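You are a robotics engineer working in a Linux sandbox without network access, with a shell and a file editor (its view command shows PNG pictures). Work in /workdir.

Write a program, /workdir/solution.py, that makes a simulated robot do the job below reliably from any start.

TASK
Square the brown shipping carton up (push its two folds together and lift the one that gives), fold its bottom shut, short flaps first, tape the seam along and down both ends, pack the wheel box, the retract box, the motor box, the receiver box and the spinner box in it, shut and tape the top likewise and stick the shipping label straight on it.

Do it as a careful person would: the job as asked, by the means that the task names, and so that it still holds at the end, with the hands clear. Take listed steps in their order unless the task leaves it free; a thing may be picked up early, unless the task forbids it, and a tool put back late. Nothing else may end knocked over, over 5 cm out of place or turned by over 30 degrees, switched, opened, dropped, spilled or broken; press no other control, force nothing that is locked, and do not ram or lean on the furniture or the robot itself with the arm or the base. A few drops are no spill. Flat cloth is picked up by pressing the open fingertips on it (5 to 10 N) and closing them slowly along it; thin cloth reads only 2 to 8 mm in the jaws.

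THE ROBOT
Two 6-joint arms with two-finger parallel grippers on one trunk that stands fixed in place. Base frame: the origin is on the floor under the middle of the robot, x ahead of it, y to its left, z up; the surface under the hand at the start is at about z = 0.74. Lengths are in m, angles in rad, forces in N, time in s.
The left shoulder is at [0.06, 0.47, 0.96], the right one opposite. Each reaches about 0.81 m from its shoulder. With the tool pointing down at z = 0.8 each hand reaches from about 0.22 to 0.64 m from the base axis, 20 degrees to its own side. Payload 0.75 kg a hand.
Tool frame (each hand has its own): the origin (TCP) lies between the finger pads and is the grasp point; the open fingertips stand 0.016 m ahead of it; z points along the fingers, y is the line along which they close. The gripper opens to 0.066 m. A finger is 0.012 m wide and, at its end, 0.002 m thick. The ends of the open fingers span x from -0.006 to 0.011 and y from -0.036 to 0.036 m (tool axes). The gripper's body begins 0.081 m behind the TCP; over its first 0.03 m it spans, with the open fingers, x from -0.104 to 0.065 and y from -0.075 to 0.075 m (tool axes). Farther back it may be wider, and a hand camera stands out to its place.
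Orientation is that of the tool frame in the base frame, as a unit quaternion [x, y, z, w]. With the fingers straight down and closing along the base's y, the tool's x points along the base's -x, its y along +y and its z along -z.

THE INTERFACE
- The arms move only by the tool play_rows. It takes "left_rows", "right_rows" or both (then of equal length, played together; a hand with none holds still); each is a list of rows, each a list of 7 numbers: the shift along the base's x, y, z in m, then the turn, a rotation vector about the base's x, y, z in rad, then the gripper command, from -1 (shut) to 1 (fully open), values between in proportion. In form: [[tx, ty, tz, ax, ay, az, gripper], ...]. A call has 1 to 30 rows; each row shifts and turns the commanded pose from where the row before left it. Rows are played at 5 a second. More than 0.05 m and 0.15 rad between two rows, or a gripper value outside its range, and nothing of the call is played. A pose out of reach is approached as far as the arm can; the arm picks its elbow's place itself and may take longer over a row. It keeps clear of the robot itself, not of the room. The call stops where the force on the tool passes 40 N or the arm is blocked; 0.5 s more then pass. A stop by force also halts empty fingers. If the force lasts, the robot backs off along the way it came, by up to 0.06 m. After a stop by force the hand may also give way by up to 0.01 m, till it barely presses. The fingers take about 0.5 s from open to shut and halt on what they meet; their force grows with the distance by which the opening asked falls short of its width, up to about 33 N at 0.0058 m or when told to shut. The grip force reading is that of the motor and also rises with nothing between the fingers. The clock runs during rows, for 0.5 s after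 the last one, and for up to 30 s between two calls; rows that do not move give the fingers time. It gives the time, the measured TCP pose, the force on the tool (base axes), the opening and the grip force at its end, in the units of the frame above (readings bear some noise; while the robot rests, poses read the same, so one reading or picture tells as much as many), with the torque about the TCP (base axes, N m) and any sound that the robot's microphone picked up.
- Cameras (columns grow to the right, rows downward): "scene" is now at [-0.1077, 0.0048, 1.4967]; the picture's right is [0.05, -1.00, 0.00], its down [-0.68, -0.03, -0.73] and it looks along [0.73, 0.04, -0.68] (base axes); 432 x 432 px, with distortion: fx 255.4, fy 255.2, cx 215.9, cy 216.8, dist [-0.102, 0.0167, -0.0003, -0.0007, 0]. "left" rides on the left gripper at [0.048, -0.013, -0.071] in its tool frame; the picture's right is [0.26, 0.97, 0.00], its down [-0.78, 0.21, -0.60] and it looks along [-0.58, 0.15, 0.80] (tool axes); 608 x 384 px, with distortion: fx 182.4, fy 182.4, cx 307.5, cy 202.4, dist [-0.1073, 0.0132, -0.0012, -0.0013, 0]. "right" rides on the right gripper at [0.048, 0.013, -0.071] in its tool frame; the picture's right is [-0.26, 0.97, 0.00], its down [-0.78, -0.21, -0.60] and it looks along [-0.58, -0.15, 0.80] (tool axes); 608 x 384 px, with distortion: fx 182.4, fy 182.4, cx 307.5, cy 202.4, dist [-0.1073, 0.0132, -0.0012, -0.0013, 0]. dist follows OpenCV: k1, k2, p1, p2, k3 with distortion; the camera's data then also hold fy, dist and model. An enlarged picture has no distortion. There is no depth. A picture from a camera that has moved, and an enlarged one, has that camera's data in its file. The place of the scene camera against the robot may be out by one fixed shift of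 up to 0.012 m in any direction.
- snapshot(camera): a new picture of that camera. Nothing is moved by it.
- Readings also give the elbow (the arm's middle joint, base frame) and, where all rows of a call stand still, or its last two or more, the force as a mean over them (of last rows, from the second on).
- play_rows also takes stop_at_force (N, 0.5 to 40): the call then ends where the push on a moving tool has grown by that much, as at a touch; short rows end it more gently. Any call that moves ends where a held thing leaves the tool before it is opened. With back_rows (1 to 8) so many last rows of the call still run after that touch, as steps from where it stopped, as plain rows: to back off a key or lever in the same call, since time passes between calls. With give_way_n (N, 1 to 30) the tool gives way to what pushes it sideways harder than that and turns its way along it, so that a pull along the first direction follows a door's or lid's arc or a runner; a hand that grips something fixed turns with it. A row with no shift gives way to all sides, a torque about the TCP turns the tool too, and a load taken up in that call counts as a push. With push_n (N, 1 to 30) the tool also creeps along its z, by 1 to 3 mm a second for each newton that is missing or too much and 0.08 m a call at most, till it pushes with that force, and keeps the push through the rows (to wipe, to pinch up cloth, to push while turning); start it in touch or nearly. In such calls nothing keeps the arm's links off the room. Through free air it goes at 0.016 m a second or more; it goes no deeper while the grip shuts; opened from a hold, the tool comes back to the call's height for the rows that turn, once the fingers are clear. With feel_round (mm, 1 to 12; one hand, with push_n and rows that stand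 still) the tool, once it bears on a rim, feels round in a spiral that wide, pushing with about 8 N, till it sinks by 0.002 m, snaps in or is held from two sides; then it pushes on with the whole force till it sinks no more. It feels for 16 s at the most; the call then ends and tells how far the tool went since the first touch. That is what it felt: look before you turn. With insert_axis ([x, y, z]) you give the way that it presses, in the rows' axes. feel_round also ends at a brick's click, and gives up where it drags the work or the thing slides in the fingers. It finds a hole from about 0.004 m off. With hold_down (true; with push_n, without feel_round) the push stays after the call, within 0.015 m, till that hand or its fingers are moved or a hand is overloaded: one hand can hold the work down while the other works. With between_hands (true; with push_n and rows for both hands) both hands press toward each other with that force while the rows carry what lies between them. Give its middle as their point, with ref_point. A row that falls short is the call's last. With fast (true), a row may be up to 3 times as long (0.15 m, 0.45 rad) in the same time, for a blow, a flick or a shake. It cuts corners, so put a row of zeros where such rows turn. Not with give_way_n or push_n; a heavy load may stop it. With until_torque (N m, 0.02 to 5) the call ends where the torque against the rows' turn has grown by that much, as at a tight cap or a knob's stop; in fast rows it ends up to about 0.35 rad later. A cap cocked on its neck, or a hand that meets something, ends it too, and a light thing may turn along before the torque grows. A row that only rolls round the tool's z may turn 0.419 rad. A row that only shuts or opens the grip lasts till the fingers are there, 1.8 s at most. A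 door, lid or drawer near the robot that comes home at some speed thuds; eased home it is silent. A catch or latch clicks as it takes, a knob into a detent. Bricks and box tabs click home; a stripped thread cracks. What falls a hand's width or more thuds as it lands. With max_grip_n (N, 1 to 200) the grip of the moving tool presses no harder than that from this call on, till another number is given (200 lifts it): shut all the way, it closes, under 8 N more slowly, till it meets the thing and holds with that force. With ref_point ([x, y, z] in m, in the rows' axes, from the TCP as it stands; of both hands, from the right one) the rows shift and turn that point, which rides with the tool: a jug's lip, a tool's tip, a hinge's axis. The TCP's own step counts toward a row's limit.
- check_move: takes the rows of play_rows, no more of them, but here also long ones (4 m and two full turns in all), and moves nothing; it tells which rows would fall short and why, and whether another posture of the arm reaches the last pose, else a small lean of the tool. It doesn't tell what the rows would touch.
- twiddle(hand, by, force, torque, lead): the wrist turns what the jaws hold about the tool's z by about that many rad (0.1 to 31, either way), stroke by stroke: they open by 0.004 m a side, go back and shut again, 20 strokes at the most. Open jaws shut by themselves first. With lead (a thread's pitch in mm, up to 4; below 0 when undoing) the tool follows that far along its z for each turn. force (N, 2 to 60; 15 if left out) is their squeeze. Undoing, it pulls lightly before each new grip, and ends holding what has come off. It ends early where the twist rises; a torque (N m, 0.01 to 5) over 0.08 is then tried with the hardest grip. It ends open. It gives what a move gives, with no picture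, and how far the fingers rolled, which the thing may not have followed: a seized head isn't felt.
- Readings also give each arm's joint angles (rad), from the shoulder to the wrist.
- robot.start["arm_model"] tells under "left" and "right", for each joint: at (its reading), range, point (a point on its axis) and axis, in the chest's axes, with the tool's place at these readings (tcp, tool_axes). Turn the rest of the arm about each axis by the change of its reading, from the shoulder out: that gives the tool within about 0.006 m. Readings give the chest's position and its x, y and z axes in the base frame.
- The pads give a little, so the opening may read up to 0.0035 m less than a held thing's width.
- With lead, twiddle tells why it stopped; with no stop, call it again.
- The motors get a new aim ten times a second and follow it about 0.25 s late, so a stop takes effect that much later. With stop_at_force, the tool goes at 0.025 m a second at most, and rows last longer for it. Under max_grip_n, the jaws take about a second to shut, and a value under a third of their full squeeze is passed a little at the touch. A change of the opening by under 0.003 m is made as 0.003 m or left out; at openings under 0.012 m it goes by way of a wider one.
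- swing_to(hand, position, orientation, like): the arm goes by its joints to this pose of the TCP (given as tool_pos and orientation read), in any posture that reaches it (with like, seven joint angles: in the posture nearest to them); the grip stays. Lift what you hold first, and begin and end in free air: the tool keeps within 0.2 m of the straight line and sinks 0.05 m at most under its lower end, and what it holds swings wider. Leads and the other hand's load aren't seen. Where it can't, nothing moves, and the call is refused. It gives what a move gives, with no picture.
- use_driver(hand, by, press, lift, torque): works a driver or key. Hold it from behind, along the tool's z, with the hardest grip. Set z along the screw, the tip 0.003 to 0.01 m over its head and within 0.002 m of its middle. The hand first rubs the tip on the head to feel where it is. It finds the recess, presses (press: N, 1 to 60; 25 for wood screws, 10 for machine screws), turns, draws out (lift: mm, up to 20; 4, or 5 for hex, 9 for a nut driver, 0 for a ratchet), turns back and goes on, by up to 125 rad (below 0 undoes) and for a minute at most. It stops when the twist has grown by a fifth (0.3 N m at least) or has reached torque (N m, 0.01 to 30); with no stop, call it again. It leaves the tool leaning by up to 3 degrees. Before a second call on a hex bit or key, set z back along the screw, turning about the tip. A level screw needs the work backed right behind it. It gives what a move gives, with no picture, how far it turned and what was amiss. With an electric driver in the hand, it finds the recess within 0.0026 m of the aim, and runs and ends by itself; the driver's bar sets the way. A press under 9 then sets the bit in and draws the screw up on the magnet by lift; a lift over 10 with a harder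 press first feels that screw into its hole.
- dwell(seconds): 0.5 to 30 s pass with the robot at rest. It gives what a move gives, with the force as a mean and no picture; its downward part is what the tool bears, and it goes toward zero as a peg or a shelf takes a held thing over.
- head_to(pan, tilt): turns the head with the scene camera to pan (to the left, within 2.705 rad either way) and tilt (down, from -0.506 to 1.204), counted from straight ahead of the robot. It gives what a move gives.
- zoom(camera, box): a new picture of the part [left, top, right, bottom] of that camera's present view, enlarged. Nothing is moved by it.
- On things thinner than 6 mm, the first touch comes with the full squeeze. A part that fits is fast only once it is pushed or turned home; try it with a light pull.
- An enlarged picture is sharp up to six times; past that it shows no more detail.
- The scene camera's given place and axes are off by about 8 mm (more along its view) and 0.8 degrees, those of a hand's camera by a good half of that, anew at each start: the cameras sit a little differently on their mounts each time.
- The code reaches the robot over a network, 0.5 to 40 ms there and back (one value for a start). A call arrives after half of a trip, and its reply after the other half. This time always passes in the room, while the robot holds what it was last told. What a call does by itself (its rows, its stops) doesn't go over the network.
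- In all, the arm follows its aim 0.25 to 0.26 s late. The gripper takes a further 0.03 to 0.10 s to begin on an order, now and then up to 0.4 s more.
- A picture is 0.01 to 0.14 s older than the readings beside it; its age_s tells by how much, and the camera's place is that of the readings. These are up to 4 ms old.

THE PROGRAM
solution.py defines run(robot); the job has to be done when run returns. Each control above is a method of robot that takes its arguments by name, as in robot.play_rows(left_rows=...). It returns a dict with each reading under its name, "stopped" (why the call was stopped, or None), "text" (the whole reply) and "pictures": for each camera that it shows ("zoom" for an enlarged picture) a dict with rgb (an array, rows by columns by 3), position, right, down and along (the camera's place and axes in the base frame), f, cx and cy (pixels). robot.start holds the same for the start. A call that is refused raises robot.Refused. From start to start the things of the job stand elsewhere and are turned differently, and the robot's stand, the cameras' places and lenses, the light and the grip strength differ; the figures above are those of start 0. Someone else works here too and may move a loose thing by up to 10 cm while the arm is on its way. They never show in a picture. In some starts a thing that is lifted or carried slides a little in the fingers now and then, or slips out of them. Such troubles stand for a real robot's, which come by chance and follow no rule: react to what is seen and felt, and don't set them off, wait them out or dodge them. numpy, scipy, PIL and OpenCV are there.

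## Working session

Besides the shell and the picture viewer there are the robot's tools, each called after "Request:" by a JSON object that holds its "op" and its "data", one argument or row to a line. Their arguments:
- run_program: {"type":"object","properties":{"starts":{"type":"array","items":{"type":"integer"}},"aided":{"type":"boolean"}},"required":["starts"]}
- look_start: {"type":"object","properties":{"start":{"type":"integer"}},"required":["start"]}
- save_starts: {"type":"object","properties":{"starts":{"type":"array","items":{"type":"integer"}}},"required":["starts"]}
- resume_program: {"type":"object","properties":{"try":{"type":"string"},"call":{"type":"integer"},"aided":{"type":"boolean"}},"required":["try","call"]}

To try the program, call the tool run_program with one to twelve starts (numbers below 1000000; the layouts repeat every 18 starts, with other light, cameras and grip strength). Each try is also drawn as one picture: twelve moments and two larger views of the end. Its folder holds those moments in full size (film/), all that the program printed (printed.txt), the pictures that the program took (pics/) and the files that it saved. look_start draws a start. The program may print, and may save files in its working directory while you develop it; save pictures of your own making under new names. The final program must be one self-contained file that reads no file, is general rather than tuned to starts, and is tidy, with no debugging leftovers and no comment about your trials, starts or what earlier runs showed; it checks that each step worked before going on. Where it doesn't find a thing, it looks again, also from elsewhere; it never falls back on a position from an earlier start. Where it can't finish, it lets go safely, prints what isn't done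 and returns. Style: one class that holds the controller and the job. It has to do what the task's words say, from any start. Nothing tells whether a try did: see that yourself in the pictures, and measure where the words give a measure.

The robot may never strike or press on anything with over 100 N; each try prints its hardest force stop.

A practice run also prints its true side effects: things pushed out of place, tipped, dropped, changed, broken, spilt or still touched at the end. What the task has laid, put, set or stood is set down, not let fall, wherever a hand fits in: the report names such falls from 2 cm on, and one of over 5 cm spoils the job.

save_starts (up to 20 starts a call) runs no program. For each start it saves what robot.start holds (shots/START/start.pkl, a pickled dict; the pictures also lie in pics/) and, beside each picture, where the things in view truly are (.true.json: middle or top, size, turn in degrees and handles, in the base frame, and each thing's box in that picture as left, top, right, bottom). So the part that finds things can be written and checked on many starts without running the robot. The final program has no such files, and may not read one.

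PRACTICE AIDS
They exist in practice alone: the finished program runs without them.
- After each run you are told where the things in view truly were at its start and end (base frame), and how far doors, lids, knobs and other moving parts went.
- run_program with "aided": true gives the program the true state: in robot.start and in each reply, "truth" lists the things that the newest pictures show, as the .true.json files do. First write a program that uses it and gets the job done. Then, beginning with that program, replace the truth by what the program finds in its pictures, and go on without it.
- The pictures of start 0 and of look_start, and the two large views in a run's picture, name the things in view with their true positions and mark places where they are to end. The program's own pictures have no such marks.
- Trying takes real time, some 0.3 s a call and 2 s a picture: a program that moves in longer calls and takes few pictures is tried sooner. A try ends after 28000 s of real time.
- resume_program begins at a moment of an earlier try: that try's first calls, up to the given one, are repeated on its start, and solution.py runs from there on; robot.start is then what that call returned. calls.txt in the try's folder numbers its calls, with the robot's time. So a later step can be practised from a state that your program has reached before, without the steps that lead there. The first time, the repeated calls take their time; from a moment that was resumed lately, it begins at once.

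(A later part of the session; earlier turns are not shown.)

```bash
cd /workdir; cat src/f_tape.py src/g_pack.py
```

```text
    # Tape

    def find_gun(self, cameras):
        """Pose of the tape gun as it lies on the table."""
        def pose_of(x):
            return compose(flat_pose(*x, TABLE + 0.029), (-ROLL, np.eye(3)))

        for camera in cameras:
            wide = self.look(camera)
            for x, y in self.patches(wide, 'tape', TABLE + 0.04, 0.003, 0.04):
                view = self.look(camera, vec(x, y, TABLE), 0.5)
                found, quality = self.locate(gun_layers(), [view], pose_of, [vec(x, y, a) for a in range(0, 360, 45)], vec(0.02, 0.02, 20))
                if quality > 0.5:
                    return pose_of(found)
        raise RuntimeError('the tape gun is not found')

    def take_gun(self):
        self.jaws['left'] = 0.7
        lay = self.find_gun(['scene', 'left'])
        for _ in range(4):
            self.travel(left=shifted(compose(lay, GUN_GRASP), Z * 0.1))
            last, lay = lay, self.find_gun(['left', 'scene'])
            if np.linalg.norm(lay[0] - last[0]) > 0.02:
                continue
            pose = compose(lay, GUN_GRASP)
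            self.glide(left=shifted(pose, Z * 0.045))
            self.settle('left')
            self.glide(0.015, left=pose)
            self.settle('left')
            self.grip(5, left=-1)
            self.relax('left')
            if 0.014 < self.gap('left') < 0.03:
                self.gun, self.gun_place = invert(GUN_GRASP), lay
                self.glide(left=self.gun_path())
                return
            self.grip(left=0.7)
            self.rise(0.9, 'left')
        raise RuntimeError('the tape gun cannot be taken')

    def gun_path(self):
        """From the table till the gun hangs: the handle rises first, so that its weight does not twist it."""
        return [compose(self.gun_place, compose((vec(-back, 0, rise), turn(Y, angle)), GUN_GRASP))
                for angle, back, rise in ((20, 0.01, 0.012), (40, 0.05, 0.025), (60, 0.13, 0.045), (70, 0.22, 0.12))]

    def return_gun(self):
        pose = compose(self.gun_place, GUN_GRASP)
        self.relax('left')
        self.travel(left=self.gun_path()[-1])
        self.glide(left=self.gun_path()[::-1] + [shifted(pose, Z * 0.012)])
        self.gun = None
        self.glide(0.01, left=pose)
        self.settle('left', within=0.003, tries=2)
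        self.grip(left=0.7)
        self.relax('left')
        self.glide(left=[shifted(pose, Z * 0.03), shifted(pose, Z * 0.15)])
        self.park('left')

    def feel_gun(self):
        """Show the gun to the scene camera to see how it sits in the fingers."""
        def pose_of(x):
            return compose(self.gun, (pad + x[:3] - spin(x[3:]) @ pad, spin(x[3:])))

        self.travel(left=self.roller(0.08, 0.93 - self.top(), 48, 0.2))
        self.settle('left', within=0.004)
        hand, pad = self.pose('left'), invert(self.gun)[0]
        view = self.look('scene', placed(compose(hand, self.gun), ROLL), 0.45)
        x, quality = self.locate(gun_layers(), [view], lambda x: compose(hand, pose_of(x)), [np.zeros(6)],
                                 vec(0.006, 0.0005, 0.005, 0.005, 0.12, 0.005))
        if quality < 0.4 or not 0.014 < self.gap('left') < 0.03:
            raise RuntimeError('the tape gun is not in the hand')
        self.gun = pose_of(x)

    def roller(self, along, rise, slope, aside=0.0):
        """The left hand's pose for the roller along the seam and over the top, the handle at a slope to the seam."""
        c, d, W = self.axes()
        handle = d * cos(slope) + Z * sin(slope)
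        return compose((c + d * along + W * aside + Z * (self.top() + rise), frame(W, x=-handle)), invert(self.gun))

    def side_hold(self, rise):
        c, d, W = self.axes()
        way = heading(self.place[2] - 115)
        return tip_at(c - d * 0.02 - W * 0.065 + Z * (self.top() + rise), leaning(way * 35, x=-way), 0.003)

    def roll(self, *marks):
        """Lead the roller through marks of place along and up (mm), slope, and push along and up; tell where it is."""
        c, d, W = self.axes()
        for along, rise, slope, onward, upward in marks:
            self.glide(0.01, {'left': d * onward + Z * upward}, left=self.roller(along / 1000, rise / 1000, slope))
        at = placed(self.pose('left'), self.gun[0])
        return (at - c) @ d * 1000, (at[2] - self.top()) * 1000

    def stick_tape(self):
        """Press the tape's end on the near wall, harder and harder till it is heard to take."""
        way_in = [self.roller(*mark) for mark in ((-0.1, 0.02, 85, 0.19), (-0.17, 0, 95, 0.12), (-0.16, -0.025, 104), (-0.15, -0.044, 111))]
        self.glide(left=way_in)
        self.settle('left', tries=2)
        self.heard = ''
        for force in (3, 4.5, 6):
            self.roll((-136, -44, 112, force, 0))
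            if 'rip' in self.heard:
                return
        self.glide(left=way_in[::-1])
        self.feel_gun()

    def tape_seam(self):
        """Tape the held flaps: up the near wall, along the seam and down the far wall."""
        self.take_gun()
        self.feel_gun()
        self.heard = ''
        self.insist(self.stick_tape, lambda: 'rip' in self.heard, 'the tape does not stick')
        self.roll((-136, -30, 112, 4, 1), (-136, -10, 112, 4, 1), (-135, 4, 112, 3.5, 1))
        for rise in (21, 27, 34):
            if self.roll((-128, rise, 111, 3, 1), (-115, rise, 109, 1, 0), (-110, 12, 107, 0, -6))[0] > -122:
                break
        else:
            raise RuntimeError('the roller does not get over the near edge')
        self.relax('right')
        self.glide(right=self.seam_hold(0.03))
        self.jaws['right'] = -1
        self.glide(right=[self.side_hold(0.03), self.side_hold(0.008)])
        self.settle('right')
        self.glide(0.01, {'right': -Z * 10}, right=self.side_hold(0))
        self.roll((-50, 12, 90, 1, -7), (30, 12, 75, 1, -7), (100, 12, 55, 1, -7), (125, 12, 48, 0, -5))
        for out in (142, 148, 155):
            if self.roll((out, 2, 42, 1, -2), (out, -18, 34, 0, 0))[1] < 0:
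                break
        if self.roll((136, -20, 30, -3, 0), (136, -30, 29, -3, 0), (136, -40, 29, -3, 0), (136, -50, 29, -3, 0))[1] > -25:
            raise RuntimeError('the roller does not get down the far wall')
        self.heard = ''
        for slope in range(35, 80, 5):
            if 'snap' not in self.heard:
                self.roll((137, -50, slope, -3, 0))
        if 'snap' not in self.heard:
            raise RuntimeError('the tape is not cut')
        self.roll((170, -45, 55, 0, 0))
        self.glide(left=[self.roller(0.17, 0.03, 65), self.roller(0.12, 0.03, 75, 0.17)])
        self.rise(self.top() + 0.06, 'right')
        self.park('right')
        self.return_gun()
        self.survey(flaps=15)

    def taped(self):
        """Whether the long flaps lie shut with tape over the whole seam."""
        c, d, W = self.axes()
        view = self.look('scene', self.middle(), 0.45)
        seam = np.array([c + d * along + W * aside + Z * self.top() for along in np.linspace(-0.11, 0.11, 23) for aside in (-0.005, 0.005)])
        return self.upper[::2].min() > 80 and np.mean(sample(likeness(view, 'tape'), project(view, seam)) > 0) > 0.9

    def seal(self):
        def hold_and_tape():
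            self.hold_long_flaps()
            self.tape_seam()

        self.insist(hold_and_tape, self.taped, 'the seam is not taped')

    # The boxes

    def fit_box(self, name, view, guesses, spread):
        """Place, turn and height of a box's middle."""
        return self.locate(box_layers(name), [view], lambda x: flat_pose(*x), guesses, spread)

    def find_box(self, name):
        """Look for a box on the table, from more and more sides."""
        level, area = TABLE + BOXES[name][2] / 2, BOXES[name][:2].prod()
        for camera, outlook in (('scene', None), ('right', None), ('right', 4), ('right', 0), ('scene', 0)):
            if outlook is not None:
                self.travel(right=forward('right', OUTLOOKS[outlook]))
            found = [(None, 0)]
            for x, y in self.patches(self.look(camera), name, level, 0.4 * area, 4 * area):
                if np.linalg.norm(vec(x, y) - shoulder('right')[:2]) < 0.79:
                    view = self.look(camera, vec(x, y, level), 0.2)
                    guesses = [vec(x, y, yaw, level) for yaw in range(0, 180, 30)]
                    found.append(self.fit_box(name, view, guesses, vec(0.015, 0.015, 12, 0.0001)))
            place, quality = max(found, key=lambda pair: pair[1])
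            if quality > 0.6:
                return place
        raise RuntimeError(f'the {name} box is not found')

    def box_grasp(self, name, place):
        """The box's pose, x towards the shoulder, and the hand's pose on it, leaning as much as the reach asks for."""
        size, behind = BOXES[name], STOWAGE[name][1]
        home = bearing(shoulder('right')[:2] - place[:2])
        box = flat_pose(*place[:2], home + wrap(place[2] - home, 90 if size[0] < 0.058 else 180), place[3])
        for lean in range(STOWAGE[name][3][1] - 4, 29):
            hand = compose(box, (vec(behind, 0, max(0.024, size[2] - 0.012) - size[2] / 2), leaning(X * lean, x=X)))
            if stretch('right', hand) < 0.56:
                break
        return box, hand

    def draw_box(self, name, place):
        """Draw a box that is out of reach nearer, with the fingertips on the near part of its top."""
        box = flat_pose(*place[:3], TABLE + BOXES[name][2])
        way = unit((shoulder('right') - box[0]) * vec(1, 1, 0))
        spot = placed(box, np.sign(way @ box[1]) * (BOXES[name] / 2 - 0.5 * BOXES[name][2] - 0.003))
        lean = np.degrees(np.arcsin(np.clip((np.linalg.norm((shoulder('right') - spot)[:2]) - 0.575) / 0.216, 0.1, sin(36))))

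        def tip(shift):
            return tip_at(spot + shift, leaning(way * lean, x=way), 0.009)

        self.jaws['right'] = -1
        self.travel(right=tip(Z * 0.07))
        self.glide(0.015, right=tip(Z * 0.008))
        self.settle('right', within=0.003, tries=2)
        self.glide(0.01, {'right': -Z * 4}, right=tip(Z * 0))
        self.glide(0.008, {'right': way * 2 - Z * 4}, right=tip(way * 0.07))
        self.rise(0.9, 'right')
        self.park('right')

    def take_box(self, name):
        """Pick a box up; returns its pose in the hand."""
        for _ in range(7):
            place = self.find_box(name)
            box, hand = self.box_grasp(name, place)
            if stretch('right', hand) > 0.574:
                self.draw_box(name, place)
                continue
            self.jaws['right'] = 1
            self.travel(right=shifted(hand, Z * 0.11))
            for rise in (0.06, 0.036):
                self.glide(right=shifted(hand, Z * rise))
                self.settle('right', within=0.0015)
                seen, quality = self.fit_box(name, self.look('right'), [place], vec(0.008, 0.008, 6, 0.002))
                if quality < 0.55 or np.linalg.norm((seen - place)[:2]) > 0.018:
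                    break
                place, (box, hand) = seen, self.box_grasp(name, seen)
            else:
                self.glide(0.01, right=shifted(hand, Z * 0.032))
                self.settle('right', within=0.0012)
                self.glide(0.01, right=hand)
                self.settle('right', within=0.003, tries=2)
                if np.linalg.norm(self.miss('right')[:3]) < 0.007:
                    self.grip(4, right=-1)
                    if -0.006 < self.gap('right') - BOXES[name][1] < 0.004:
                        held = compose(invert(self.pose('right')), box)
                        self.rise(0.87, 'right')
                        return held[0] * vec(1, 0, 1), compose(invert(hand), box)[1]
                    self.grip(right=1)
            self.rise(0.87, 'right')
            self.park('right')
        raise RuntimeError(f'the {name} box cannot be taken')

    def feel_box(self, name, held):
        """How the box sits in the fingers, as the hand camera sees it."""
        def pose_of(x):
            return compose((vec(x[0], 0, x[1]), turn(Y, x[2])), held)

        hand = self.pose('right')
        x, quality = self.locate(box_layers(name), [self.look('right')], lambda x: compose(hand, pose_of(x)),
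                                 [np.zeros(3)], vec(0.005, 0.003, 5))
        return pose_of(x) if quality > 0.5 else held

    def stow_box(self, name, held):
        """Lower the held box into the carton, slide it to its place and let go."""
        def hand(along, lean, level):
            c, d, W = self.axes()
            R = leaning(-d * lean, x=-d)
            corners = placed((np.zeros(3), R @ held[1]), CUBE * BOXES[name])
            return c + d * along + Z * (level - corners[:, 2].min()) - R @ held[0], R

        under, _, sinking, set_down = STOWAGE[name]
        level = self.packed.get(under, TABLE + 2 * BOARD + 0.001)
        rim = self.middle()[2] + TALL + BOARD + FLAP
        self.glide(right=(self.target('right')[0] * vec(0.9, 1, 0) + vec(0.006, 0, rim + 0.06), self.target('right')[1]))
        self.hover(lambda: {'right': hand(0.0, 28, rim + 0.025)})
        self.settle('right', within=0.003)
        held = self.feel_box(name, held)
        self.glide(right=[hand(0.0, 28, rim), hand(*sinking, rim - 0.075)])
        self.settle('right')
        self.glide(0.015, right=hand(*sinking, level + 0.02))
        self.settle('right')
        self.glide(0.008, right=[hand(*sinking, level + 0.005), hand(*set_down, level + 0.004), hand(*set_down, level - 0.003)])
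        if self.miss('right')[2] > 0.018:
            raise RuntimeError(f'the {name} box does not go into the carton')
        self.grip(right=1)
        self.relax('right')
        self.packed[name] = level + BOXES[name][2]
        self.glide(right=[hand(*set_down, level + 0.03), hand(*sinking, max(level + 0.04, rim - 0.075)), hand(0.0, 28, rim + 0.025)])
        self.park('right')
```

```bash
cd /workdir; cat src/h_label.py src/y_job.py src/z_run.py; cat dev/dv.py dev/g.py dev/p1.py; bash dev/mk.sh dev/m8.py | tail -5
```

```text
    # The label

    def fit_label(self, views, guesses, spread):
        return self.locate([(CUBE[None] * LABEL, ['label'])], views, lambda x: flat_pose(*x), guesses, spread)

    def find_label(self):
        """The label's pose on its feeder, x away from the robot."""
        area = LABEL[:2].prod()
        for camera in ('scene', 'left'):
            found = [(None, 0)]
            for x, y in self.patches(self.look(camera), 'label', LABEL_LEVEL, 0.4 * area, 1.8 * area):
                view = self.look(camera, vec(x, y, LABEL_LEVEL), 0.22)
                guesses = [vec(x, y, yaw, LABEL_LEVEL) for yaw in range(0, 180, 30)]
                found.append(self.fit_label([view], guesses, vec(0.015, 0.015, 12, 0.0001)))
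            place, quality = max(found, key=lambda pair: pair[1])
            if quality > 0.6:
                return flat_pose(*place[:2], wrap(place[2], 180), place[3])
        raise RuntimeError('the label is not found')

    def take_label(self):
        """Pinch the end of the label that stands out from the feeder and draw it off."""
        def hand(back, rise=0.0):
            p, R = compose(lay, LABEL_GRASP)
            return tip_at(p + R @ Z * TIP - R @ Z * back + Z * rise, turn(R @ X, 12) @ R)

        lay = self.find_label()
        self.jaws['left'] = -0.2
        self.travel(left=hand(0.045, 0.12))
        self.glide(left=hand(0.045))
        self.settle('left')
        self.glide(0.01, left=hand(0))
        self.settle('left')
        self.grip(5, left=-1)
        self.glide(0.01, left=[shifted(hand(0), -lay[1] @ X * back + Z * rise) for back, rise in ((0.1, 0.005), (0.11, 0.04))])
        self.rise(1.0, 'left')

    def label_pose(self, grasp, arc, slope, rise=0.0, back=0.0):
        """The left hand's pose for the label, taut and `arc` degrees up from its far edge's place on the left flap."""
        c, d, W = self.axes()
        free = LABEL[0] - 0.015
        spot = c + d * (LABEL[0] / 2 - free * cos(arc) - back) + W * 0.043 + Z * (self.top() + free * sin(arc) + rise)
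        return compose((spot, turn(Z, self.place[2]) @ turn(Y, slope)), shifted(grasp, X * (free - LABEL[0] / 2)))

    def feel_label(self):
        """The hand's pose on the label, as the scene camera sees it."""
        def pose_of(x):
            pinch = placed(LABEL_GRASP, Z * TIP)
            return compose(invert(LABEL_GRASP), (pinch + vec(*x[:2], 0) - turn(Z, x[2]) @ pinch, turn(Z, x[2])))

        def draw(x):
            return [project(view, placed(compose(hand, pose_of(x)), label_solids(x[3])))]

        hand = self.pose('left')
        view = self.look('scene', placed(hand, Z * 0.05), 0.22)
        likes, guess, spread = [likeness(view, 'label')], vec(0, 0, 0, 16), vec(0.003, 0.003, 4, 3)
        x, quality = fit(draw, overlay(draw, guess, spread, likes)[0], guess, spread, [view], likes, (10, 6, 3))
        if quality < 0.3:
            raise RuntimeError('the label is not in the hand')
        return invert(pose_of(x))

    def stick_label(self):
        """Lay the label on the carton, far edge first, let go of it and press it down."""
        def tips(along, rise):
            c, d, W = self.axes()
            return tip_at(c + d * along + W * 0.043 + Z * (self.top() + rise), leaning(-d * 10, x=d), 0.003)

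        self.take_label()
        self.hover(lambda: {'left': self.label_pose(LABEL_GRASP, 33, 22, 0.03)})
        self.settle('left')
        grasp = self.feel_label()
        self.glide(0.006, left=self.label_pose(grasp, 33, 22, 0.015))
        self.settle('left', within=0.0015)
        self.glide(0.006, left=[self.label_pose(grasp, *stage) for stage in ((33, 22), (22, 32), (11, 42, 0, -0.002))])
        self.grip(left=-0.6)
        self.glide(0.005, left=[self.label_pose(grasp, 11, 42, -0.004, back) for back in (0.02, 0.045)])
        self.rise(self.top() + 0.1, 'left')
        self.park('left')
        self.survey()
        self.travel(left=tips(0.04, 0.05))
        for along in (0.042, 0, -0.042):
            self.glide(0.015, left=tips(along, 0.012))
            self.glide(0.008, {'left': -Z * 7}, left=[tips(along, 0)] * 3)
            self.glide(0.015, left=tips(along, 0.02))
        self.rise(self.top() + 0.1, 'left')
        self.park('left')
        self.survey()
        c, d, W = self.axes()
        guess = np.r_[(c + W * 0.043)[:2], self.place[2], self.top()]
        place, quality = self.fit_label([self.look('scene', self.middle(), 0.35)], [guess], vec(0.01, 0.01, 6, 0.0001))
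        if quality < 0.6 or abs(place[2] - self.place[2]) > 6:
            raise RuntimeError('the label does not lie flat and straight')

    # The job

    def bring_to_tape_place(self):
        self.insist(lambda: self.carry(TAPE_PLACE), lambda: self.near(*TAPE_PLACE, 0.015), 'the carton is not where it is taped')

    def shut_bottom(self):
        self.fold_short_flaps()
        self.bring_to_tape_place()
        self.crease_long_flaps()

    def pack(self):
        self.bring_to_tape_place()
        self.flare_long_flaps()
        for name in BOXES:
            self.stow_box(name, self.take_box(name))

    def let_go(self):
        if self.gun:
            self.rise(1.1, 'left')
            self.return_gun()
        self.grip(left=1, right=1)
        self.rise(1.06, *HANDS)

    def work(self):
        job = [('calibrating', self.calibrate), ('squaring the carton up', self.square_up), ('folding the bottom', self.shut_bottom),
               ('taping the bottom', self.seal), ('turning the carton over', self.turn_over), ('packing the boxes', self.pack),
               ('folding the top', self.fold_top), ('taping the top', self.seal), ('sticking the label on', self.stick_label)]
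        for i, (_, step) in enumerate(job):
            try:
                step()
            except (RuntimeError, self.robot.Refused) as trouble:
                print(f'Stopped: {trouble}. Not done: {", ".join(name for name, _ in job[i:])}.')
                try:
                    self.let_go()
                except (RuntimeError, self.robot.Refused) as trouble:
                    print(f'The hands are not clear: {trouble}.')
                return
        print('The carton is packed, taped and labelled.')


def run(robot):
    Packer(robot).work()

import os, pickle, traceback, time
from PIL import Image
np.set_printoptions(precision=3, suppress=True, linewidth=200)
DRY='dry' in os.getcwd()
def variant(): return int(os.getcwd().split('start')[-1].split('_')[0].split('/')[0])//18
def I(v,k=1): return ','.join(f'{x*k:.0f}' for x in v)
def _drawn(view,drawing):
    o=(np.clip(view['rgb'],0,1)*255).astype(np.uint8).copy()
    for s in drawing: cv2.polylines(o,[cv2.convexHull((np.clip(s,-1e4,1e4)*16).astype(np.int32))],True,(0,255,0),1,cv2.LINE_AA,4)
    return o
_fit=fit; _K=[0]; LASTQ=[1]
def fit(draw,x,guess,spread,views,likes,reaches):
    if DRY: return guess.copy(),1.0
    x,q=_fit(draw,x,guess,spread,views,likes,reaches); _K[0]+=1; LASTQ[0]=q
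    ims=[_drawn(v,d) for v,d in list(zip(views,draw(x)))[:3]]
    Image.fromarray(np.hstack([cv2.resize(m,(m.shape[1]*384//m.shape[0],384)) for m in ims])).save(f'fit{_K[0]:03d}.jpg',quality=90)
    return x,q
if DRY: overlay=lambda draw,guess,spread,likes:(guess.copy(),1)
class Dev(Packer):
    def __init__(s,robot,state=None,n=0):
        s.n=n; s.log=[]; s.v={}; s.last=robot.start; s.T={}; s.verbose=False; s.tracing=''
        Packer.__init__(s,robot)
        if state:
            if '_start' not in state: state=state.replace('/','_start%s/'%('5' if DRY else os.getcwd().split('start')[-1].split('_')[0]))
            d=pickle.load(open('/workdir/runs/'+state+'.state','rb')); now=s.now; s.__dict__.update(d); s.now=s.now if DRY else now
    def call(s,name,**k):
        r=Packer.call(s,name,**k); s.heard+='rip snap' if DRY else ''; s.n+=1; s.last=r
        if r.get('truth'): s.T.update({t['name'].replace('brown shipping carton ',''):dict(t,n=s.n) for t in r['truth']})
        if name=='play_rows': s.log.append((s.n,dict(s.aim),dict(s.goal),{k:v for k,v in r.items() if k not in('pictures','text','truth')}))
        ex=[l for l in r['text'].split('\n') if not l.startswith(('stops so far','clock','left_','right_','chest','head pan','left joints allow','right joints allow','picture','zoom','camera')) and 'times; it has' not in l and l.strip() not in ('','taken')]
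        if ex and name not in('zoom','snapshot'): print(f'  <{s.n} {name}>',' / '.join(ex).replace('out of reach, approached as far as the arm can','OOR')[:200])
        if s.tracing and name=='play_rows':
            s.show('',[h for h in HANDS if h+'_rows' in k])
            if s.tracing!='-': s.flaps(only=s.tracing,snap=True)
        return r
    def save(s,name):
        d={k:v for k,v in s.__dict__.items() if k not in('robot','log','last','tracing','verbose')}; d['now']={k:v for k,v in s.now.items() if k!='pictures'}
        pickle.dump(d,open(name+'.state','wb')); print('SAVED',name,s.n,'t',round(s.now['clock']))
    def show(s,tag='',hands=HANDS):
        o=f'[{s.n}] {tag}'
        for h in hands:
            m=s.miss(h); o+=f' | {h[0]} p {I(s.pose(h)[0],1e3)} e {I(m[:3],1e3)} r {I(np.degrees(m[3:]))}'+(f' T {I(s.trim[h],1e3)}' if abs(s.trim[h]).max()>0.03 else '')+f' g {s.gap(h)*1e3:.0f}'
        print(o)
    def peek(s,P,size,name,cam='scene'):
        v=s.look(cam,P,size)
        if not DRY: Image.fromarray((np.clip(v['rgb'],0,1)*255).astype(np.uint8)).save(name+'.png'); pickle.dump(dict(v,hsv=None,truth=s.last.get('truth')),open(name+'.pkl','wb'))
        return v
    def true_carton(s):
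        ok=lambda k:k in s.T and s.T[k]['n']>=s.n-2
        for a,b in(('front wall','back wall'),('left wall','right wall')):
            if ok(a) and ok(b): return f" true {I((vec(*s.T[a]['centre'])+s.T[b]['centre'])/2,1e3)} yaw {s.T.get('inside',{}).get('yaw',0)+180:.0f}"
        return f" in {I(s.T['inside']['top'],1e3)} yaw {s.T['inside']['yaw']+180:.0f}" if ok('inside') else ''
    def flaps(s,tag='',snap=False,only='flap'):
        if snap: s.look('scene')
        o='   '+str(tag)+':'
        for k,t in sorted(s.T.items()):
            if 'now' in t and (only in k or k=='left wall') and abs(t['now'])>2: o+=' '+''.join(w[0] if w!='back' else 'k' for w in k.split())+f"={t['now']:.0f}"
        print(o+s.true_carton())
    def survey(s,cameras=CAMERAS,**k):
        try: return Packer.survey(s,cameras,**k)
        finally: s.flaps(f'[{s.n}] f{_K[0]} see{len(cameras)} q{LASTQ[0]:.2f} {I(s.place*vec(1e3,1e3,1,1))} u {I(s.upper)}')
    def balance(s,v): return v if DRY else Packer.balance(s,v)
    def adjust(s,v):
        q=Packer.adjust(s,v); print('calib',round(q,2),I(s.place*vec(1e3,1e3,1,1)),'|',' | '.join(I(s.bias[h],1e3) for h in HANDS),'|',I(s.slip['scene'],1e3),s.true_carton()); return q
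    def roll(s,*marks):
        for m in marks:
            r=Packer.roll(s,m)
            if s.verbose: gunline(s,I(m),True)
        return r
    def thing(s,name,tag=''):
        t=s.T.get(name); print('   ',tag,name,{k:v for k,v in t.items() if k in('centre','top','yaw','tilt')} if t else None); return t
def run(robot):
    S=[]
    try: main(robot,S)
    except Exception: print(('DRY ' if DRY else '')+traceback.format_exc()[-(900 if DRY else 500):])
    if S and not DRY: pickle.dump(S[0].log,open('log2.pkl','wb'))
    print(' '*3000)
def truegun(s,snap=True):
    """Gun frame from the truth."""
    if snap: s.look('scene')
    t=s.T.get('red tape gun'); G=compose(s.pose('left'),s.gun)
    if DRY or not t or t['n']<s.n-1: return G
    def res(v):
        R=spin(v)@G[1]; hx=np.hypot(*R[:2,0])
        return np.r_[(R@vec(-0.094,-0.017,0)-vec(*t['handles'][0])+t['centre'])/0.0004,(np.degrees(np.arccos(R[2,2]))-t['tilt'])/0.3,wrap(bearing(R[:,0])-t['yaw'])/0.3*min(1,hx*2)]
    R=spin(least_squares(res,np.zeros(3)).x)@G[1]; return vec(*t['centre'])+R@vec(0.1415,-0.0505,0),R
def gunline(s,tag='',snap=False):
    G=truegun(s,snap); c,d,W=s.axes(); p=G[0]-c; h=-G[1][:,0]; e=G[0]-compose(s.pose('left'),s.gun)[0]
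    print(f"[{s.n}] {tag} | s {p@d*1e3:.0f} w {p@W*1e3:.0f} z {(p[2]-s.top())*1e3:.0f} phi {np.degrees(np.arctan2(h[2],h@d)):.0f} tau {-np.degrees(np.arcsin(G[1][2,2])):.1f} yaw {np.degrees(np.arcsin(G[1][:,2]@d)):.1f} err {I([e@d,e@W,e[2]],1e3)} g {s.gap('left')*1e3:.0f}")
if DRY:
    Dev.find_gun=lambda s,c:(vec(0.595,0.28,0.769),np.eye(3)); _g=Dev.gap; Dev.gap=lambda s,h:0.022 if s.jaws[h]<-0.9 else _g(s,h)
def runno(): return 0 if DRY else int(os.getcwd().split('/')[-1][:3])
if DRY: FRICTION=FRICTION*0
def boxline(s,name,tag='',snap=True):
    if snap: s.look('scene')
    t=s.T.get(name+' box')
    if not t: return
    c,d,W=s.axes(); p=vec(*t['centre'])
    print(f"[{s.n}] {tag} {name} {I(p,1e3)} yaw {t['yaw']} tilt {t['tilt']} | s,w {I([(p-c)@d,(p-c)@W],1e3)} age {s.n-t['n']} g {s.gap('right')*1e3:.0f} hand {I(s.pose('right')[0],1e3)} e {I(s.miss('right')[:3],1e3)} T {I(s.trim['right'],1e3)}")
_fb=Dev.fit_box
def fb(s,name,view,g,sp):
    x,q=_fb(s,name,view,g,sp); t=s.T.get(name+' box')
    if t: print(f"   f{_K[0]} {name} {view['camera']} q{q:.2f} err {I(x[:2]-t['centre'][:2],1e3)} {wrap(x[2]-t['yaw'],90):.0f} z {(x[3]-t['centre'][2])*1e3:.0f}")
    return x,q
Dev.fit_box=fb
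if DRY:
    exec(open('/workdir/dev/q2.py').read().split('\n',1)[1].split("if __name")[0].replace('import json','import json,glob')); L=layout(5); L['receiver'][0]=0.5
    Dev.find_box=lambda s,n:np.r_[L[n],TABLE+BOXES[n][2]/2]; Dev.gap=lambda s,h:(0.05 if h=="right" else 0.022) if s.jaws[h]<0 else 0.066; BOXES={k:np.r_[v[0],0.05,v[2]] for k,v in BOXES.items()}
if DRY: Dev.find_label=lambda s:flat_pose(0.52,0.465,0,0.815)
def labline(s,tag=''):
    s.look('scene'); t=s.T.get('shipping label'); c,d,W=s.axes()
    if t: p=vec(*t['centre'])-c; print(f"[{s.n}] {tag} label s,w,z {I([p@d,p@W,p[2]-s.top()],1e3)} yaw {wrap(t['yaw']+90-s.place[2],180):.0f} tilt {t['tilt']} ft {t.get('foot_top_z')} age {s.n-t['n']} e {I(s.miss('left')[:3],1e3)} F {I(s.now['left_contact_force'])}")
DRY 142 left q [ 0.62  0.3   2.41 -1.85  0.37 -0.75] [ 0.58  0.19  2.34 -1.03  0.31 -1.62]
DRY 178 left q [ 0.58  0.18  2.34 -0.99  0.32 -1.66] [ 0.62  0.27  2.41 -1.77  0.36 -0.84]
DRY 401 left q [ 0.62  0.3   2.41 -1.85  0.37 -0.75] [ 0.58  0.19  2.34 -1.03  0.31 -1.62]
DRY 437 left q [ 0.58  0.18  2.34 -0.99  0.32 -1.66] [ 0.62  0.27  2.41 -1.77  0.36 -0.84]
dry ok 484
```

Request:
{"op": "run_program", "data": {
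  "starts": [0,3,8,12],
  "aided": true
}}

```text
start 0: the program ran to its end; ended at 72 s after 67 calls; force stops 1, the hardest at 46 N; side effects: spares carton right is still touched; spares carton back is still touched; picture: runs/070_start0/film.png
truly, at the start (base frame, m): wheel box middle [0.574, -0.255, 0.755], turned 174.0 degrees; brown shipping carton inside top [0.382, 0.096, 0.828], turned -59.0 degrees; retract box middle [0.674, -0.387, 0.756], turned 120.0 degrees; motor box middle [0.35, -0.248, 0.76], turned -6.0 degrees; receiver box middle [0.406, -0.356, 0.752], turned 38.0 degrees; spinner box middle [0.512, -0.379, 0.761], turned -54.0 degrees; shipping label middle [0.515, 0.472, 0.815], turned -88.0 degrees; brown shipping carton left wall middle [0.402, 0.149, 0.749], turned to 2.0 degrees (shut 90.0, open 0.0); brown shipping carton left bottom flap middle [0.325, 0.102, 0.749], turned to 0.0 degrees (shut 90.0, open 0.0); brown shipping carton left top flap middle [0.479, 0.195, 0.749], turned to 0.0 degrees (shut 90.0, open 0.0); brown shipping carton front bottom flap middle [0.339, 0.07, 0.742], turned to 0.0 degrees (shut 90.0, open 0.0); brown shipping carton front top flap middle [0.501, 0.167, 0.742], turned to 0.0 degrees (shut 90.0, open 0.0); red tape gun middle [0.454, 0.33, 0.769], turned 0.0 degrees; brown shipping carton back bottom flap middle [0.427, -0.076, 0.752], turned to 0.0 degrees (shut 90.0, open 0.0); brown shipping carton back wall middle [0.507, -0.027, 0.752], turned to 178.0 degrees (shut 90.0, open 0.0); brown shipping carton back top flap middle [0.588, 0.021, 0.752], turned to 0.0 degrees (shut 90.0, open 0.0)
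truly, at the end (base frame, m): brown shipping carton middle [0.461, -0.026, 0.742], turned -94.0 degrees; wheel box middle [0.574, -0.255, 0.755], turned 174.0 degrees; brown shipping carton inside top [0.416, -0.024, 0.828], turned -94.0 degrees; retract box middle [0.674, -0.387, 0.756], turned 120.0 degrees; motor box middle [0.35, -0.248, 0.76], turned -6.0 degrees; receiver box middle [0.406, -0.356, 0.752], turned 38.0 degrees; spinner box middle [0.512, -0.379, 0.761], turned -54.0 degrees; shipping label middle [0.515, 0.472, 0.815], turned -88.0 degrees; brown shipping carton right wall middle [0.454, -0.13, 0.827], turned to 102.1 degrees (shut 90.0, open 0.0); red tape gun middle [0.453, 0.33, 0.769], turned 0.0 degrees; brown shipping carton right bottom flap middle [0.364, -0.124, 0.827], turned to 0.1 degrees (shut 90.0, open 0.0); brown shipping carton back wall middle [0.463, 0.009, 0.912], turned to 77.9 degrees (shut 90.0, open 0.0); brown shipping carton left wall middle [0.469, 0.113, 0.826], turned to 102.1 degrees (shut 90.0, open 0.0); brown shipping carton right top flap middle [0.544, -0.136, 0.827], turned to 0.0 degrees (shut 90.0, open 0.0); brown shipping carton left bottom flap middle [0.38, 0.119, 0.826], turned to 0.0 degrees (shut 90.0, open 0.0); brown shipping carton back bottom flap middle [0.369, 0.015, 0.912], turned to 0.0 degrees (shut 90.0, open 0.0)
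truly, parts that move: brown shipping carton left wall turns from 90 (shut) to 0 (open) degrees: 2 at the start, 2 to 102.1 on the way, 102.1 at the end; brown shipping carton left bottom flap turns from 90 (shut) to 0 (open) degrees: 0 at the start, 0 to 0 on the way, 0 at the end; brown shipping carton left top flap turns from 90 (shut) to 0 (open) degrees: 0 at the start, 0 to 0 on the way, 0 at the end; brown shipping carton front bottom flap turns from 90 (shut) to 0 (open) degrees: 0 at the start, 0 to 0 on the way, 0 at the end; brown shipping carton front top flap turns from 90 (shut) to 0 (open) degrees: 0 at the start, 0 to 0 on the way, 0 at the end; brown shipping carton back bottom flap turns from 90 (shut) to 0 (open) degrees: 0 at the start, 0 to 0 on the way, 0 at the end; brown shipping carton back wall turns from 90 (shut) to 0 (open) degrees: 178 at the start, 77.9 to 178 on the way, 77.9 at the end; brown shipping carton back top flap turns from 90 (shut) to 0 (open) degrees: 0 at the start, 0 to 0 on the way, 0 at the end

start 3: the program ran to its end; ended at 54 s after 55 calls; force stops 1, the hardest at 40 N; side effects: none; picture: runs/070_start3/film.png
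truly, at the start (base frame, m): wheel box middle [0.436, -0.371, 0.755], turned 79.0 degrees; brown shipping carton inside top [0.442, 0.102, 0.828], turned -103.0 degrees; retract box middle [0.56, -0.344, 0.756], turned -180.0 degrees; motor box middle [0.45, -0.261, 0.76], turned 44.0 degrees; receiver box middle [0.652, -0.152, 0.752], turned -111.0 degrees; spinner box middle [0.663, -0.257, 0.761], turned -126.0 degrees; shipping label middle [0.563, 0.472, 0.815], turned -92.0 degrees; brown shipping carton back bottom flap middle [0.356, -0.052, 0.752], turned to 0.0 degrees (shut 90.0, open 0.0); brown shipping carton back wall middle [0.447, -0.073, 0.752], turned to 178.0 degrees (shut 90.0, open 0.0); brown shipping carton left bottom flap middle [0.406, 0.147, 0.749], turned to 0.0 degrees (shut 90.0, open 0.0); brown shipping carton front bottom flap middle [0.394, 0.113, 0.742], turned to 0.0 degrees (shut 90.0, open 0.0); brown shipping carton back top flap middle [0.539, -0.094, 0.752], turned to 0.0 degrees (shut 90.0, open 0.0); brown shipping carton left wall middle [0.493, 0.126, 0.749], turned to 2.0 degrees (shut 90.0, open 0.0); brown shipping carton left top flap middle [0.581, 0.106, 0.749], turned to 0.0 degrees (shut 90.0, open 0.0); red tape gun middle [0.53, 0.314, 0.769], turned 2.0 degrees; brown shipping carton front top flap middle [0.577, 0.071, 0.742], turned to 0.0 degrees (shut 90.0, open 0.0)
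truly, at the end (base frame, m): brown shipping carton middle [0.441, 0.111, 0.742], turned -92.0 degrees; wheel box middle [0.436, -0.371, 0.755], turned 79.0 degrees; brown shipping carton inside top [0.396, 0.113, 0.828], turned -92.0 degrees; motor box middle [0.45, -0.261, 0.76], turned 44.0 degrees; receiver box middle [0.652, -0.152, 0.752], turned -111.0 degrees; spinner box middle [0.663, -0.257, 0.761], turned -126.0 degrees; shipping label middle [0.563, 0.472, 0.815], turned -92.0 degrees; brown shipping carton right wall middle [0.434, -0.094, 0.745], turned to 2.0 degrees (shut 90.0, open 0.0); brown shipping carton left wall middle [0.442, 0.146, 0.749], turned to 2.0 degrees (shut 90.0, open 0.0); brown shipping carton right bottom flap middle [0.344, -0.091, 0.745], turned to 0.1 degrees (shut 90.0, open 0.0); brown shipping carton left bottom flap middle [0.352, 0.149, 0.749], turned to 0.0 degrees (shut 90.0, open 0.0); brown shipping carton back wall middle [0.435, -0.059, 0.752], turned to 178.0 degrees (shut 90.0, open 0.0); red tape gun middle [0.53, 0.314, 0.769], turned -3.0 degrees; brown shipping carton left top flap middle [0.532, 0.143, 0.749], turned to 0.0 degrees (shut 90.0, open 0.0); brown shipping carton back bottom flap middle [0.341, -0.056, 0.752], turned to 0.0 degrees (shut 90.0, open 0.0); brown shipping carton front bottom flap middle [0.347, 0.114, 0.742], turned to 0.1 degrees (shut 90.0, open 0.0)
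truly, parts that move: brown shipping carton back bottom flap turns from 90 (shut) to 0 (open) degrees: 0 at the start, 0 to 0 on the way, 0 at the end; brown shipping carton back wall turns from 90 (shut) to 0 (open) degrees: 178 at the start, 178 to 178 on the way, 178 at the end; brown shipping carton left bottom flap turns from 90 (shut) to 0 (open) degrees: 0 at the start, 0 to 0 on the way, 0 at the end; brown shipping carton front bottom flap turns from 90 (shut) to 0 (open) degrees: 0 at the start, 0 to 0.1 on the way, 0.1 at the end; brown shipping carton back top flap turns from 90 (shut) to 0 (open) degrees: 0 at the start, 0 to 0 on the way, 0 at the end; brown shipping carton left wall turns from 90 (shut) to 0 (open) degrees: 2 at the start, 2 to 2 on the way, 2 at the end; brown shipping carton left top flap turns from 90 (shut) to 0 (open) degrees: 0 at the start, 0 to 0 on the way, 0 at the end; brown shipping carton front top flap turns from 90 (shut) to 0 (open) degrees: 0 at the start, 0 to 0 on the way, 0 at the end

start 8: the program ran to its end; ended at 62 s after 63 calls; force stops 1, the hardest at 40 N; side effects: spares carton right is still touched; spares carton back is still touched; spares carton left is still touched; picture: runs/070_start8/film.png
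truly, at the start (base frame, m): wheel box middle [0.393, -0.329, 0.755], turned 15.0 degrees; brown shipping carton inside top [0.389, 0.078, 0.828], turned -99.0 degrees; retract box middle [0.613, -0.299, 0.756], turned 174.0 degrees; motor box middle [0.297, -0.268, 0.76], turned -97.0 degrees; receiver box middle [0.302, -0.389, 0.752], turned 87.0 degrees; spinner box middle [0.411, -0.425, 0.761], turned 113.0 degrees; shipping label middle [0.503, 0.481, 0.815], turned -91.0 degrees; brown shipping carton right wall middle [0.402, -0.131, 0.745], turned to 2.0 degrees (shut 90.0, open 0.0); brown shipping carton back wall middle [0.408, -0.096, 0.752], turned to 178.0 degrees (shut 90.0, open 0.0); brown shipping carton right bottom flap middle [0.314, -0.117, 0.745], turned to -0.0 degrees (shut 90.0, open 0.0); brown shipping carton back top flap middle [0.501, -0.11, 0.752], turned to 0.0 degrees (shut 90.0, open 0.0); brown shipping carton left bottom flap middle [0.35, 0.12, 0.749], turned to 0.0 degrees (shut 90.0, open 0.0); brown shipping carton front bottom flap middle [0.341, 0.086, 0.742], turned to 0.0 degrees (shut 90.0, open 0.0); brown shipping carton back bottom flap middle [0.315, -0.082, 0.752], turned to 0.0 degrees (shut 90.0, open 0.0); brown shipping carton left wall middle [0.439, 0.106, 0.749], turned to 2.0 degrees (shut 90.0, open 0.0); brown shipping carton left top flap middle [0.528, 0.093, 0.749], turned to 0.0 degrees (shut 90.0, open 0.0)
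truly, at the end (base frame, m): brown shipping carton middle [0.453, 0.027, 0.743], turned -91.0 degrees; wheel box middle [0.393, -0.329, 0.755], turned 15.0 degrees; brown shipping carton inside top [0.409, 0.029, 0.83], turned -91.0 degrees; retract box middle [0.613, -0.299, 0.756], turned 174.0 degrees; motor box middle [0.297, -0.268, 0.76], turned -97.0 degrees; receiver box middle [0.302, -0.389, 0.752], turned 87.0 degrees; spinner box middle [0.411, -0.425, 0.761], turned 113.0 degrees; shipping label middle [0.503, 0.481, 0.815], turned -91.0 degrees; brown shipping carton left wall middle [0.456, 0.111, 0.821], turned to 63.2 degrees (shut 90.0, open 0.0); brown shipping carton right wall middle [0.45, -0.132, 0.822], turned to 63.2 degrees (shut 90.0, open 0.0); brown shipping carton left bottom flap middle [0.366, 0.113, 0.822], turned to 0.0 degrees (shut 90.0, open 0.0); brown shipping carton right bottom flap middle [0.36, -0.13, 0.822], turned to -0.0 degrees (shut 90.0, open 0.0); brown shipping carton back wall middle [0.452, -0.048, 0.9], turned to 116.8 degrees (shut 90.0, open 0.0); brown shipping carton left top flap middle [0.546, 0.109, 0.821], turned to 0.0 degrees (shut 90.0, open 0.0); brown shipping carton back bottom flap middle [0.358, -0.045, 0.9], turned to 0.0 degrees (shut 90.0, open 0.0); brown shipping carton front bottom flap middle [0.359, 0.029, 0.744], turned to 0.7 degrees (shut 90.0, open 0.0)
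truly, parts that move: brown shipping carton right wall turns from 90 (shut) to 0 (open) degrees: 2 at the start, 2 to 63.2 on the way, 63.2 at the end; brown shipping carton back wall turns from 90 (shut) to 0 (open) degrees: 178 at the start, 116.8 to 178 on the way, 116.8 at the end; brown shipping carton right bottom flap turns from 90 (shut) to 0 (open) degrees: -0 at the start, -0 to -0 on the way, -0 at the end; brown shipping carton back top flap turns from 90 (shut) to 0 (open) degrees: 0 at the start, 0 to 0 on the way, 0 at the end; brown shipping carton left bottom flap turns from 90 (shut) to 0 (open) degrees: 0 at the start, 0 to 0 on the way, 0 at the end; brown shipping carton front bottom flap turns from 90 (shut) to 0 (open) degrees: 0 at the start, 0 to 0.7 on the way, 0.7 at the end; brown shipping carton back bottom flap turns from 90 (shut) to 0 (open) degrees: 0 at the start, 0 to 0 on the way, 0 at the end; brown shipping carton left wall turns from 90 (shut) to 0 (open) degrees: 2 at the start, 2 to 63.2 on the way, 63.2 at the end

start 12: the program ran to its end; ended at 69 s after 63 calls; force stops 1, the hardest at 42 N; side effects: spares carton right is still touched; picture: runs/070_start12/film.png
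truly, at the start (base frame, m): wheel box middle [0.387, -0.462, 0.755], turned -27.0 degrees; brown shipping carton inside top [0.29, 0.105, 0.828], turned -90.0 degrees; retract box middle [0.231, -0.355, 0.756], turned 2.0 degrees; motor box middle [0.498, -0.326, 0.76], turned -81.0 degrees; receiver box middle [0.389, -0.304, 0.752], turned -64.0 degrees; spinner box middle [0.539, -0.421, 0.761], turned -114.0 degrees; shipping label middle [0.42, 0.465, 0.815], turned -90.0 degrees; brown shipping carton right top flap middle [0.425, -0.1, 0.745], turned to -0.0 degrees (shut 90.0, open 0.0); brown shipping carton right wall middle [0.335, -0.1, 0.745], turned to 2.0 degrees (shut 90.0, open 0.0); brown shipping carton back top flap middle [0.429, -0.065, 0.752], turned to 0.0 degrees (shut 90.0, open 0.0); brown shipping carton back wall middle [0.335, -0.065, 0.752], turned to 178.0 degrees (shut 90.0, open 0.0); brown shipping carton front bottom flap middle [0.241, 0.105, 0.742], turned to 0.0 degrees (shut 90.0, open 0.0); brown shipping carton left bottom flap middle [0.245, 0.14, 0.749], turned to 0.0 degrees (shut 90.0, open 0.0); brown shipping carton left wall middle [0.335, 0.14, 0.749], turned to 2.0 degrees (shut 90.0, open 0.0); brown shipping carton back bottom flap middle [0.241, -0.065, 0.752], turned to 0.0 degrees (shut 90.0, open 0.0); brown shipping carton left top flap middle [0.425, 0.14, 0.749], turned to 0.0 degrees (shut 90.0, open 0.0)
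truly, at the end (base frame, m): brown shipping carton middle [0.456, -0.04, 0.742], turned -90.0 degrees; wheel box middle [0.387, -0.462, 0.755], turned -27.0 degrees; brown shipping carton inside top [0.412, -0.04, 0.828], turned -90.0 degrees; retract box middle [0.231, -0.355, 0.756], turned 2.0 degrees; motor box middle [0.498, -0.326, 0.76], turned -81.0 degrees; receiver box middle [0.389, -0.304, 0.752], turned -64.0 degrees; spinner box middle [0.539, -0.421, 0.761], turned -114.0 degrees; shipping label middle [0.42, 0.465, 0.815], turned -90.0 degrees; brown shipping carton right wall middle [0.456, -0.137, 0.826], turned to 107.0 degrees (shut 90.0, open 0.0); red tape gun middle [0.354, 0.33, 0.769], turned 0.0 degrees; brown shipping carton right bottom flap middle [0.366, -0.137, 0.825], turned to -0.0 degrees (shut 90.0, open 0.0); brown shipping carton back wall middle [0.456, 0.01, 0.908], turned to 73.0 degrees (shut 90.0, open 0.0); brown shipping carton left wall middle [0.456, 0.106, 0.824], turned to 107.0 degrees (shut 90.0, open 0.0); brown shipping carton right top flap middle [0.546, -0.137, 0.826], turned to 0.0 degrees (shut 90.0, open 0.0); brown shipping carton left bottom flap middle [0.366, 0.106, 0.824], turned to 0.0 degrees (shut 90.0, open 0.0); brown shipping carton back bottom flap middle [0.362, 0.009, 0.908], turned to 0.0 degrees (shut 90.0, open 0.0)
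truly, parts that move: brown shipping carton right top flap turns from 90 (shut) to 0 (open) degrees: -0 at the start, -0 to -0 on the way, 0 at the end; brown shipping carton right wall turns from 90 (shut) to 0 (open) degrees: 2 at the start, 2 to 107 on the way, 107 at the end; brown shipping carton back top flap turns from 90 (shut) to 0 (open) degrees: 0 at the start, 0 to 0 on the way, 0 at the end; brown shipping carton back wall turns from 90 (shut) to 0 (open) degrees: 178 at the start, 73 to 178 on the way, 73 at the end; brown shipping carton front bottom flap turns from 90 (shut) to 0 (open) degrees: 0 at the start, 0 to 0 on the way, 0 at the end; brown shipping carton left bottom flap turns from 90 (shut) to 0 (open) degrees: 0 at the start, 0 to 0 on the way, 0 at the end; brown shipping carton left wall turns from 90 (shut) to 0 (open) degrees: 2 at the start, 2 to 107 on the way, 107 at the end; brown shipping carton back bottom flap turns from 90 (shut) to 0 (open) degrees: 0 at the start, 0 to 0 on the way, 0 at the end
```

```bash
cd /workdir; for i in 0 3 8 12; do echo "== $i"; cut -c1-220 runs/070_start$i/printed.txt | grep -v '^ *$'; done
```

```text
== 0
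   [4] f1 see1 q0.96 459,50,121,1 u 1,-0,0,-0: in 382,96,828 yaw 121
   [32] f2 see1 q0.97 460,50,121,0 u 2,-0,0,-0: in 382,96,828 yaw 121
calib 0.92 463,47,121,0 | -9,11,-11,13,20,7 | -5,-0,5,26,15,-34 | 4,2,6,3,5,-14  in 382,96,828 yaw 121
SAVED 01calibrate 33 t 27
   [35] f6 see1 q0.95 463,47,121,0 u 2,-0,-0,0: in 382,96,828 yaw 121
   [44] f7 see1 q0.95 446,24,86,0 u 2,0,-0,0: in 409,110,828 yaw 86
SAVED 02slide 44 t 44
   [46] f8 see1 q0.99 446,24,86,1 u 3,1,-0,-0: in 409,110,828 yaw 86
  <67 play_rows> stopped in row 20 (right hand): the force on the tool passed its limit at 46 N (the readings are from after the stop); the commanded pose is now the measured one
^^^^^^^^^^^^^^^^^^^^^^^^^^^^^^^^^^^^^^^^^^^
  File "solution.py", line 479, in glide
    self.drive(self.route(paths, shift, 0.12), push)
    ~~~~~~~~~~^^^^^^^^^^^^^^^^^^^^^^^^^^^^^^^^^^^^^^
  File "solution.py", line 462, in drive
    raise RuntimeError(f'a move was cut short ({reply["stopped"]})')
RuntimeError: a move was cut short (stopped in row 20 (right hand): the force on the tool passed its limit at 46 N (the readings are from after the stop); the commanded pose is now the measured one)
== 3
   [4] f1 see1 q0.78 483,5,77,3 u 2,-0,-0,-1: in 442,102,828 yaw 77
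   [32] f2 see1 q0.89 483,5,77,4 u 4,-1,-0,-2: in 442,102,828 yaw 77
calib 0.94 470,6,77,4 | 6,-1,-6,8,-21,-3 | -38,-14,0,82,9,-38 | -1,7,1,-7,11,-4  in 442,102,828 yaw 77
SAVED 01calibrate 33 t 26
   [35] f6 see1 q0.99 470,5,77,3 u 4,-0,0,-2: in 442,102,828 yaw 77
   [44] f7 see1 q0.97 440,27,87,3 u 4,-0,1,-2: in 395,118,828 yaw 88
SAVED 02slide 44 t 44
   [46] f8 see1 q0.99 440,27,87,3 u 5,-0,1,-2: in 395,118,828 yaw 88
  <55 play_rows> stopped in row 1 (left hand): the force on the tool passed its limit at 40 N (the readings are from after the stop); the commanded pose is now the measured one
^^^^^^^^^^^^^^^^^^^^^^^^^^^^^^^^^^^^^^^^^^^^^
  File "solution.py", line 479, in glide
    self.drive(self.route(paths, shift, 0.12), push)
    ~~~~~~~~~~^^^^^^^^^^^^^^^^^^^^^^^^^^^^^^^^^^^^^^
  File "solution.py", line 462, in drive
    raise RuntimeError(f'a move was cut short ({reply["stopped"]})')
RuntimeError: a move was cut short (stopped in row 1 (left hand): the force on the tool passed its limit at 40 N (the readings are from after the stop); the commanded pose is now the measured one)
== 8
   [4] f1 see1 q0.86 413,-7,81,1 u 0,0,1,-1: true 420,-13,747 yaw 81
   [32] f2 see1 q0.84 413,-7,81,1 u 1,1,1,-2: in 389,78,828 yaw 81
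calib 0.96 421,-10,81,1 | 32,12,-14,-78,10,45 | 23,6,4,-36,-30,66 | 10,-6,12,1,10,7  in 389,78,828 yaw 81
SAVED 01calibrate 33 t 27
   [35] f6 see1 q0.98 421,-10,81,1 u 1,1,1,-2: in 389,78,828 yaw 81
   [43] f7 see1 q0.97 443,22,89,1 u 2,1,1,-3: in 399,105,828 yaw 89
SAVED 02slide 43 t 42
   [45] f8 see1 q0.99 443,22,89,1 u 2,1,1,-3: in 399,105,828 yaw 89
  <63 play_rows> stopped in row 4 (left hand): the force on the tool passed its limit at 40 N (the readings are from after the stop); the commanded pose is now the measured one
^^^^^^^^^^^^^^^^^^^^^^^^^^^^^^^^^^^^^^^^^^^^^
  File "solution.py", line 479, in glide
    self.drive(self.route(paths, shift, 0.12), push)
    ~~~~~~~~~~^^^^^^^^^^^^^^^^^^^^^^^^^^^^^^^^^^^^^^
  File "solution.py", line 462, in drive
    raise RuntimeError(f'a move was cut short ({reply["stopped"]})')
RuntimeError: a move was cut short (stopped in row 4 (left hand): the force on the tool passed its limit at 40 N (the readings are from after the stop); the commanded pose is now the measured one)
== 12
   [4] f1 see1 q0.69 319,29,91,1 u 0,0,-0,-0: true 335,20,747 yaw 90
   [32] f2 see1 q0.65 321,28,91,-0 u 0,0,-0,-0: in 290,105,828 yaw 90
calib 0.93 337,20,90,-0 | -15,0,3,44,-20,12 | -2,-2,8,-1,-11,15 | 1,-8,7,7,-8,-11  in 290,105,828 yaw 90
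SAVED 01calibrate 33 t 27
   [35] f6 see1 q0.99 338,20,90,-0 u 1,1,-0,-0: in 290,105,828 yaw 90
   [42] f7 see1 q1.00 443,21,90,0 u 0,1,-1,-1: in 398,105,828 yaw 90
SAVED 02slide 42 t 44
   [44] f8 see1 q0.96 443,21,90,1 u 0,1,-2,-1: in 398,105,828 yaw 90
  <63 play_rows> stopped in row 20 (right hand): the force on the tool passed its limit at 42 N (the readings are from after the stop); the commanded pose is now the measured one
^^^^^^^^^^^^^^^^^^^^^^^^^^^^^^^^^^^^^^^^^^^
  File "solution.py", line 479, in glide
    self.drive(self.route(paths, shift, 0.12), push)
    ~~~~~~~~~~^^^^^^^^^^^^^^^^^^^^^^^^^^^^^^^^^^^^^^
  File "solution.py", line 462, in drive
    raise RuntimeError(f'a move was cut short ({reply["stopped"]})')
RuntimeError: a move was cut short (stopped in row 20 (right hand): the force on the tool passed its limit at 42 N (the readings are from after the stop); the commanded pose is now the measured one)
```

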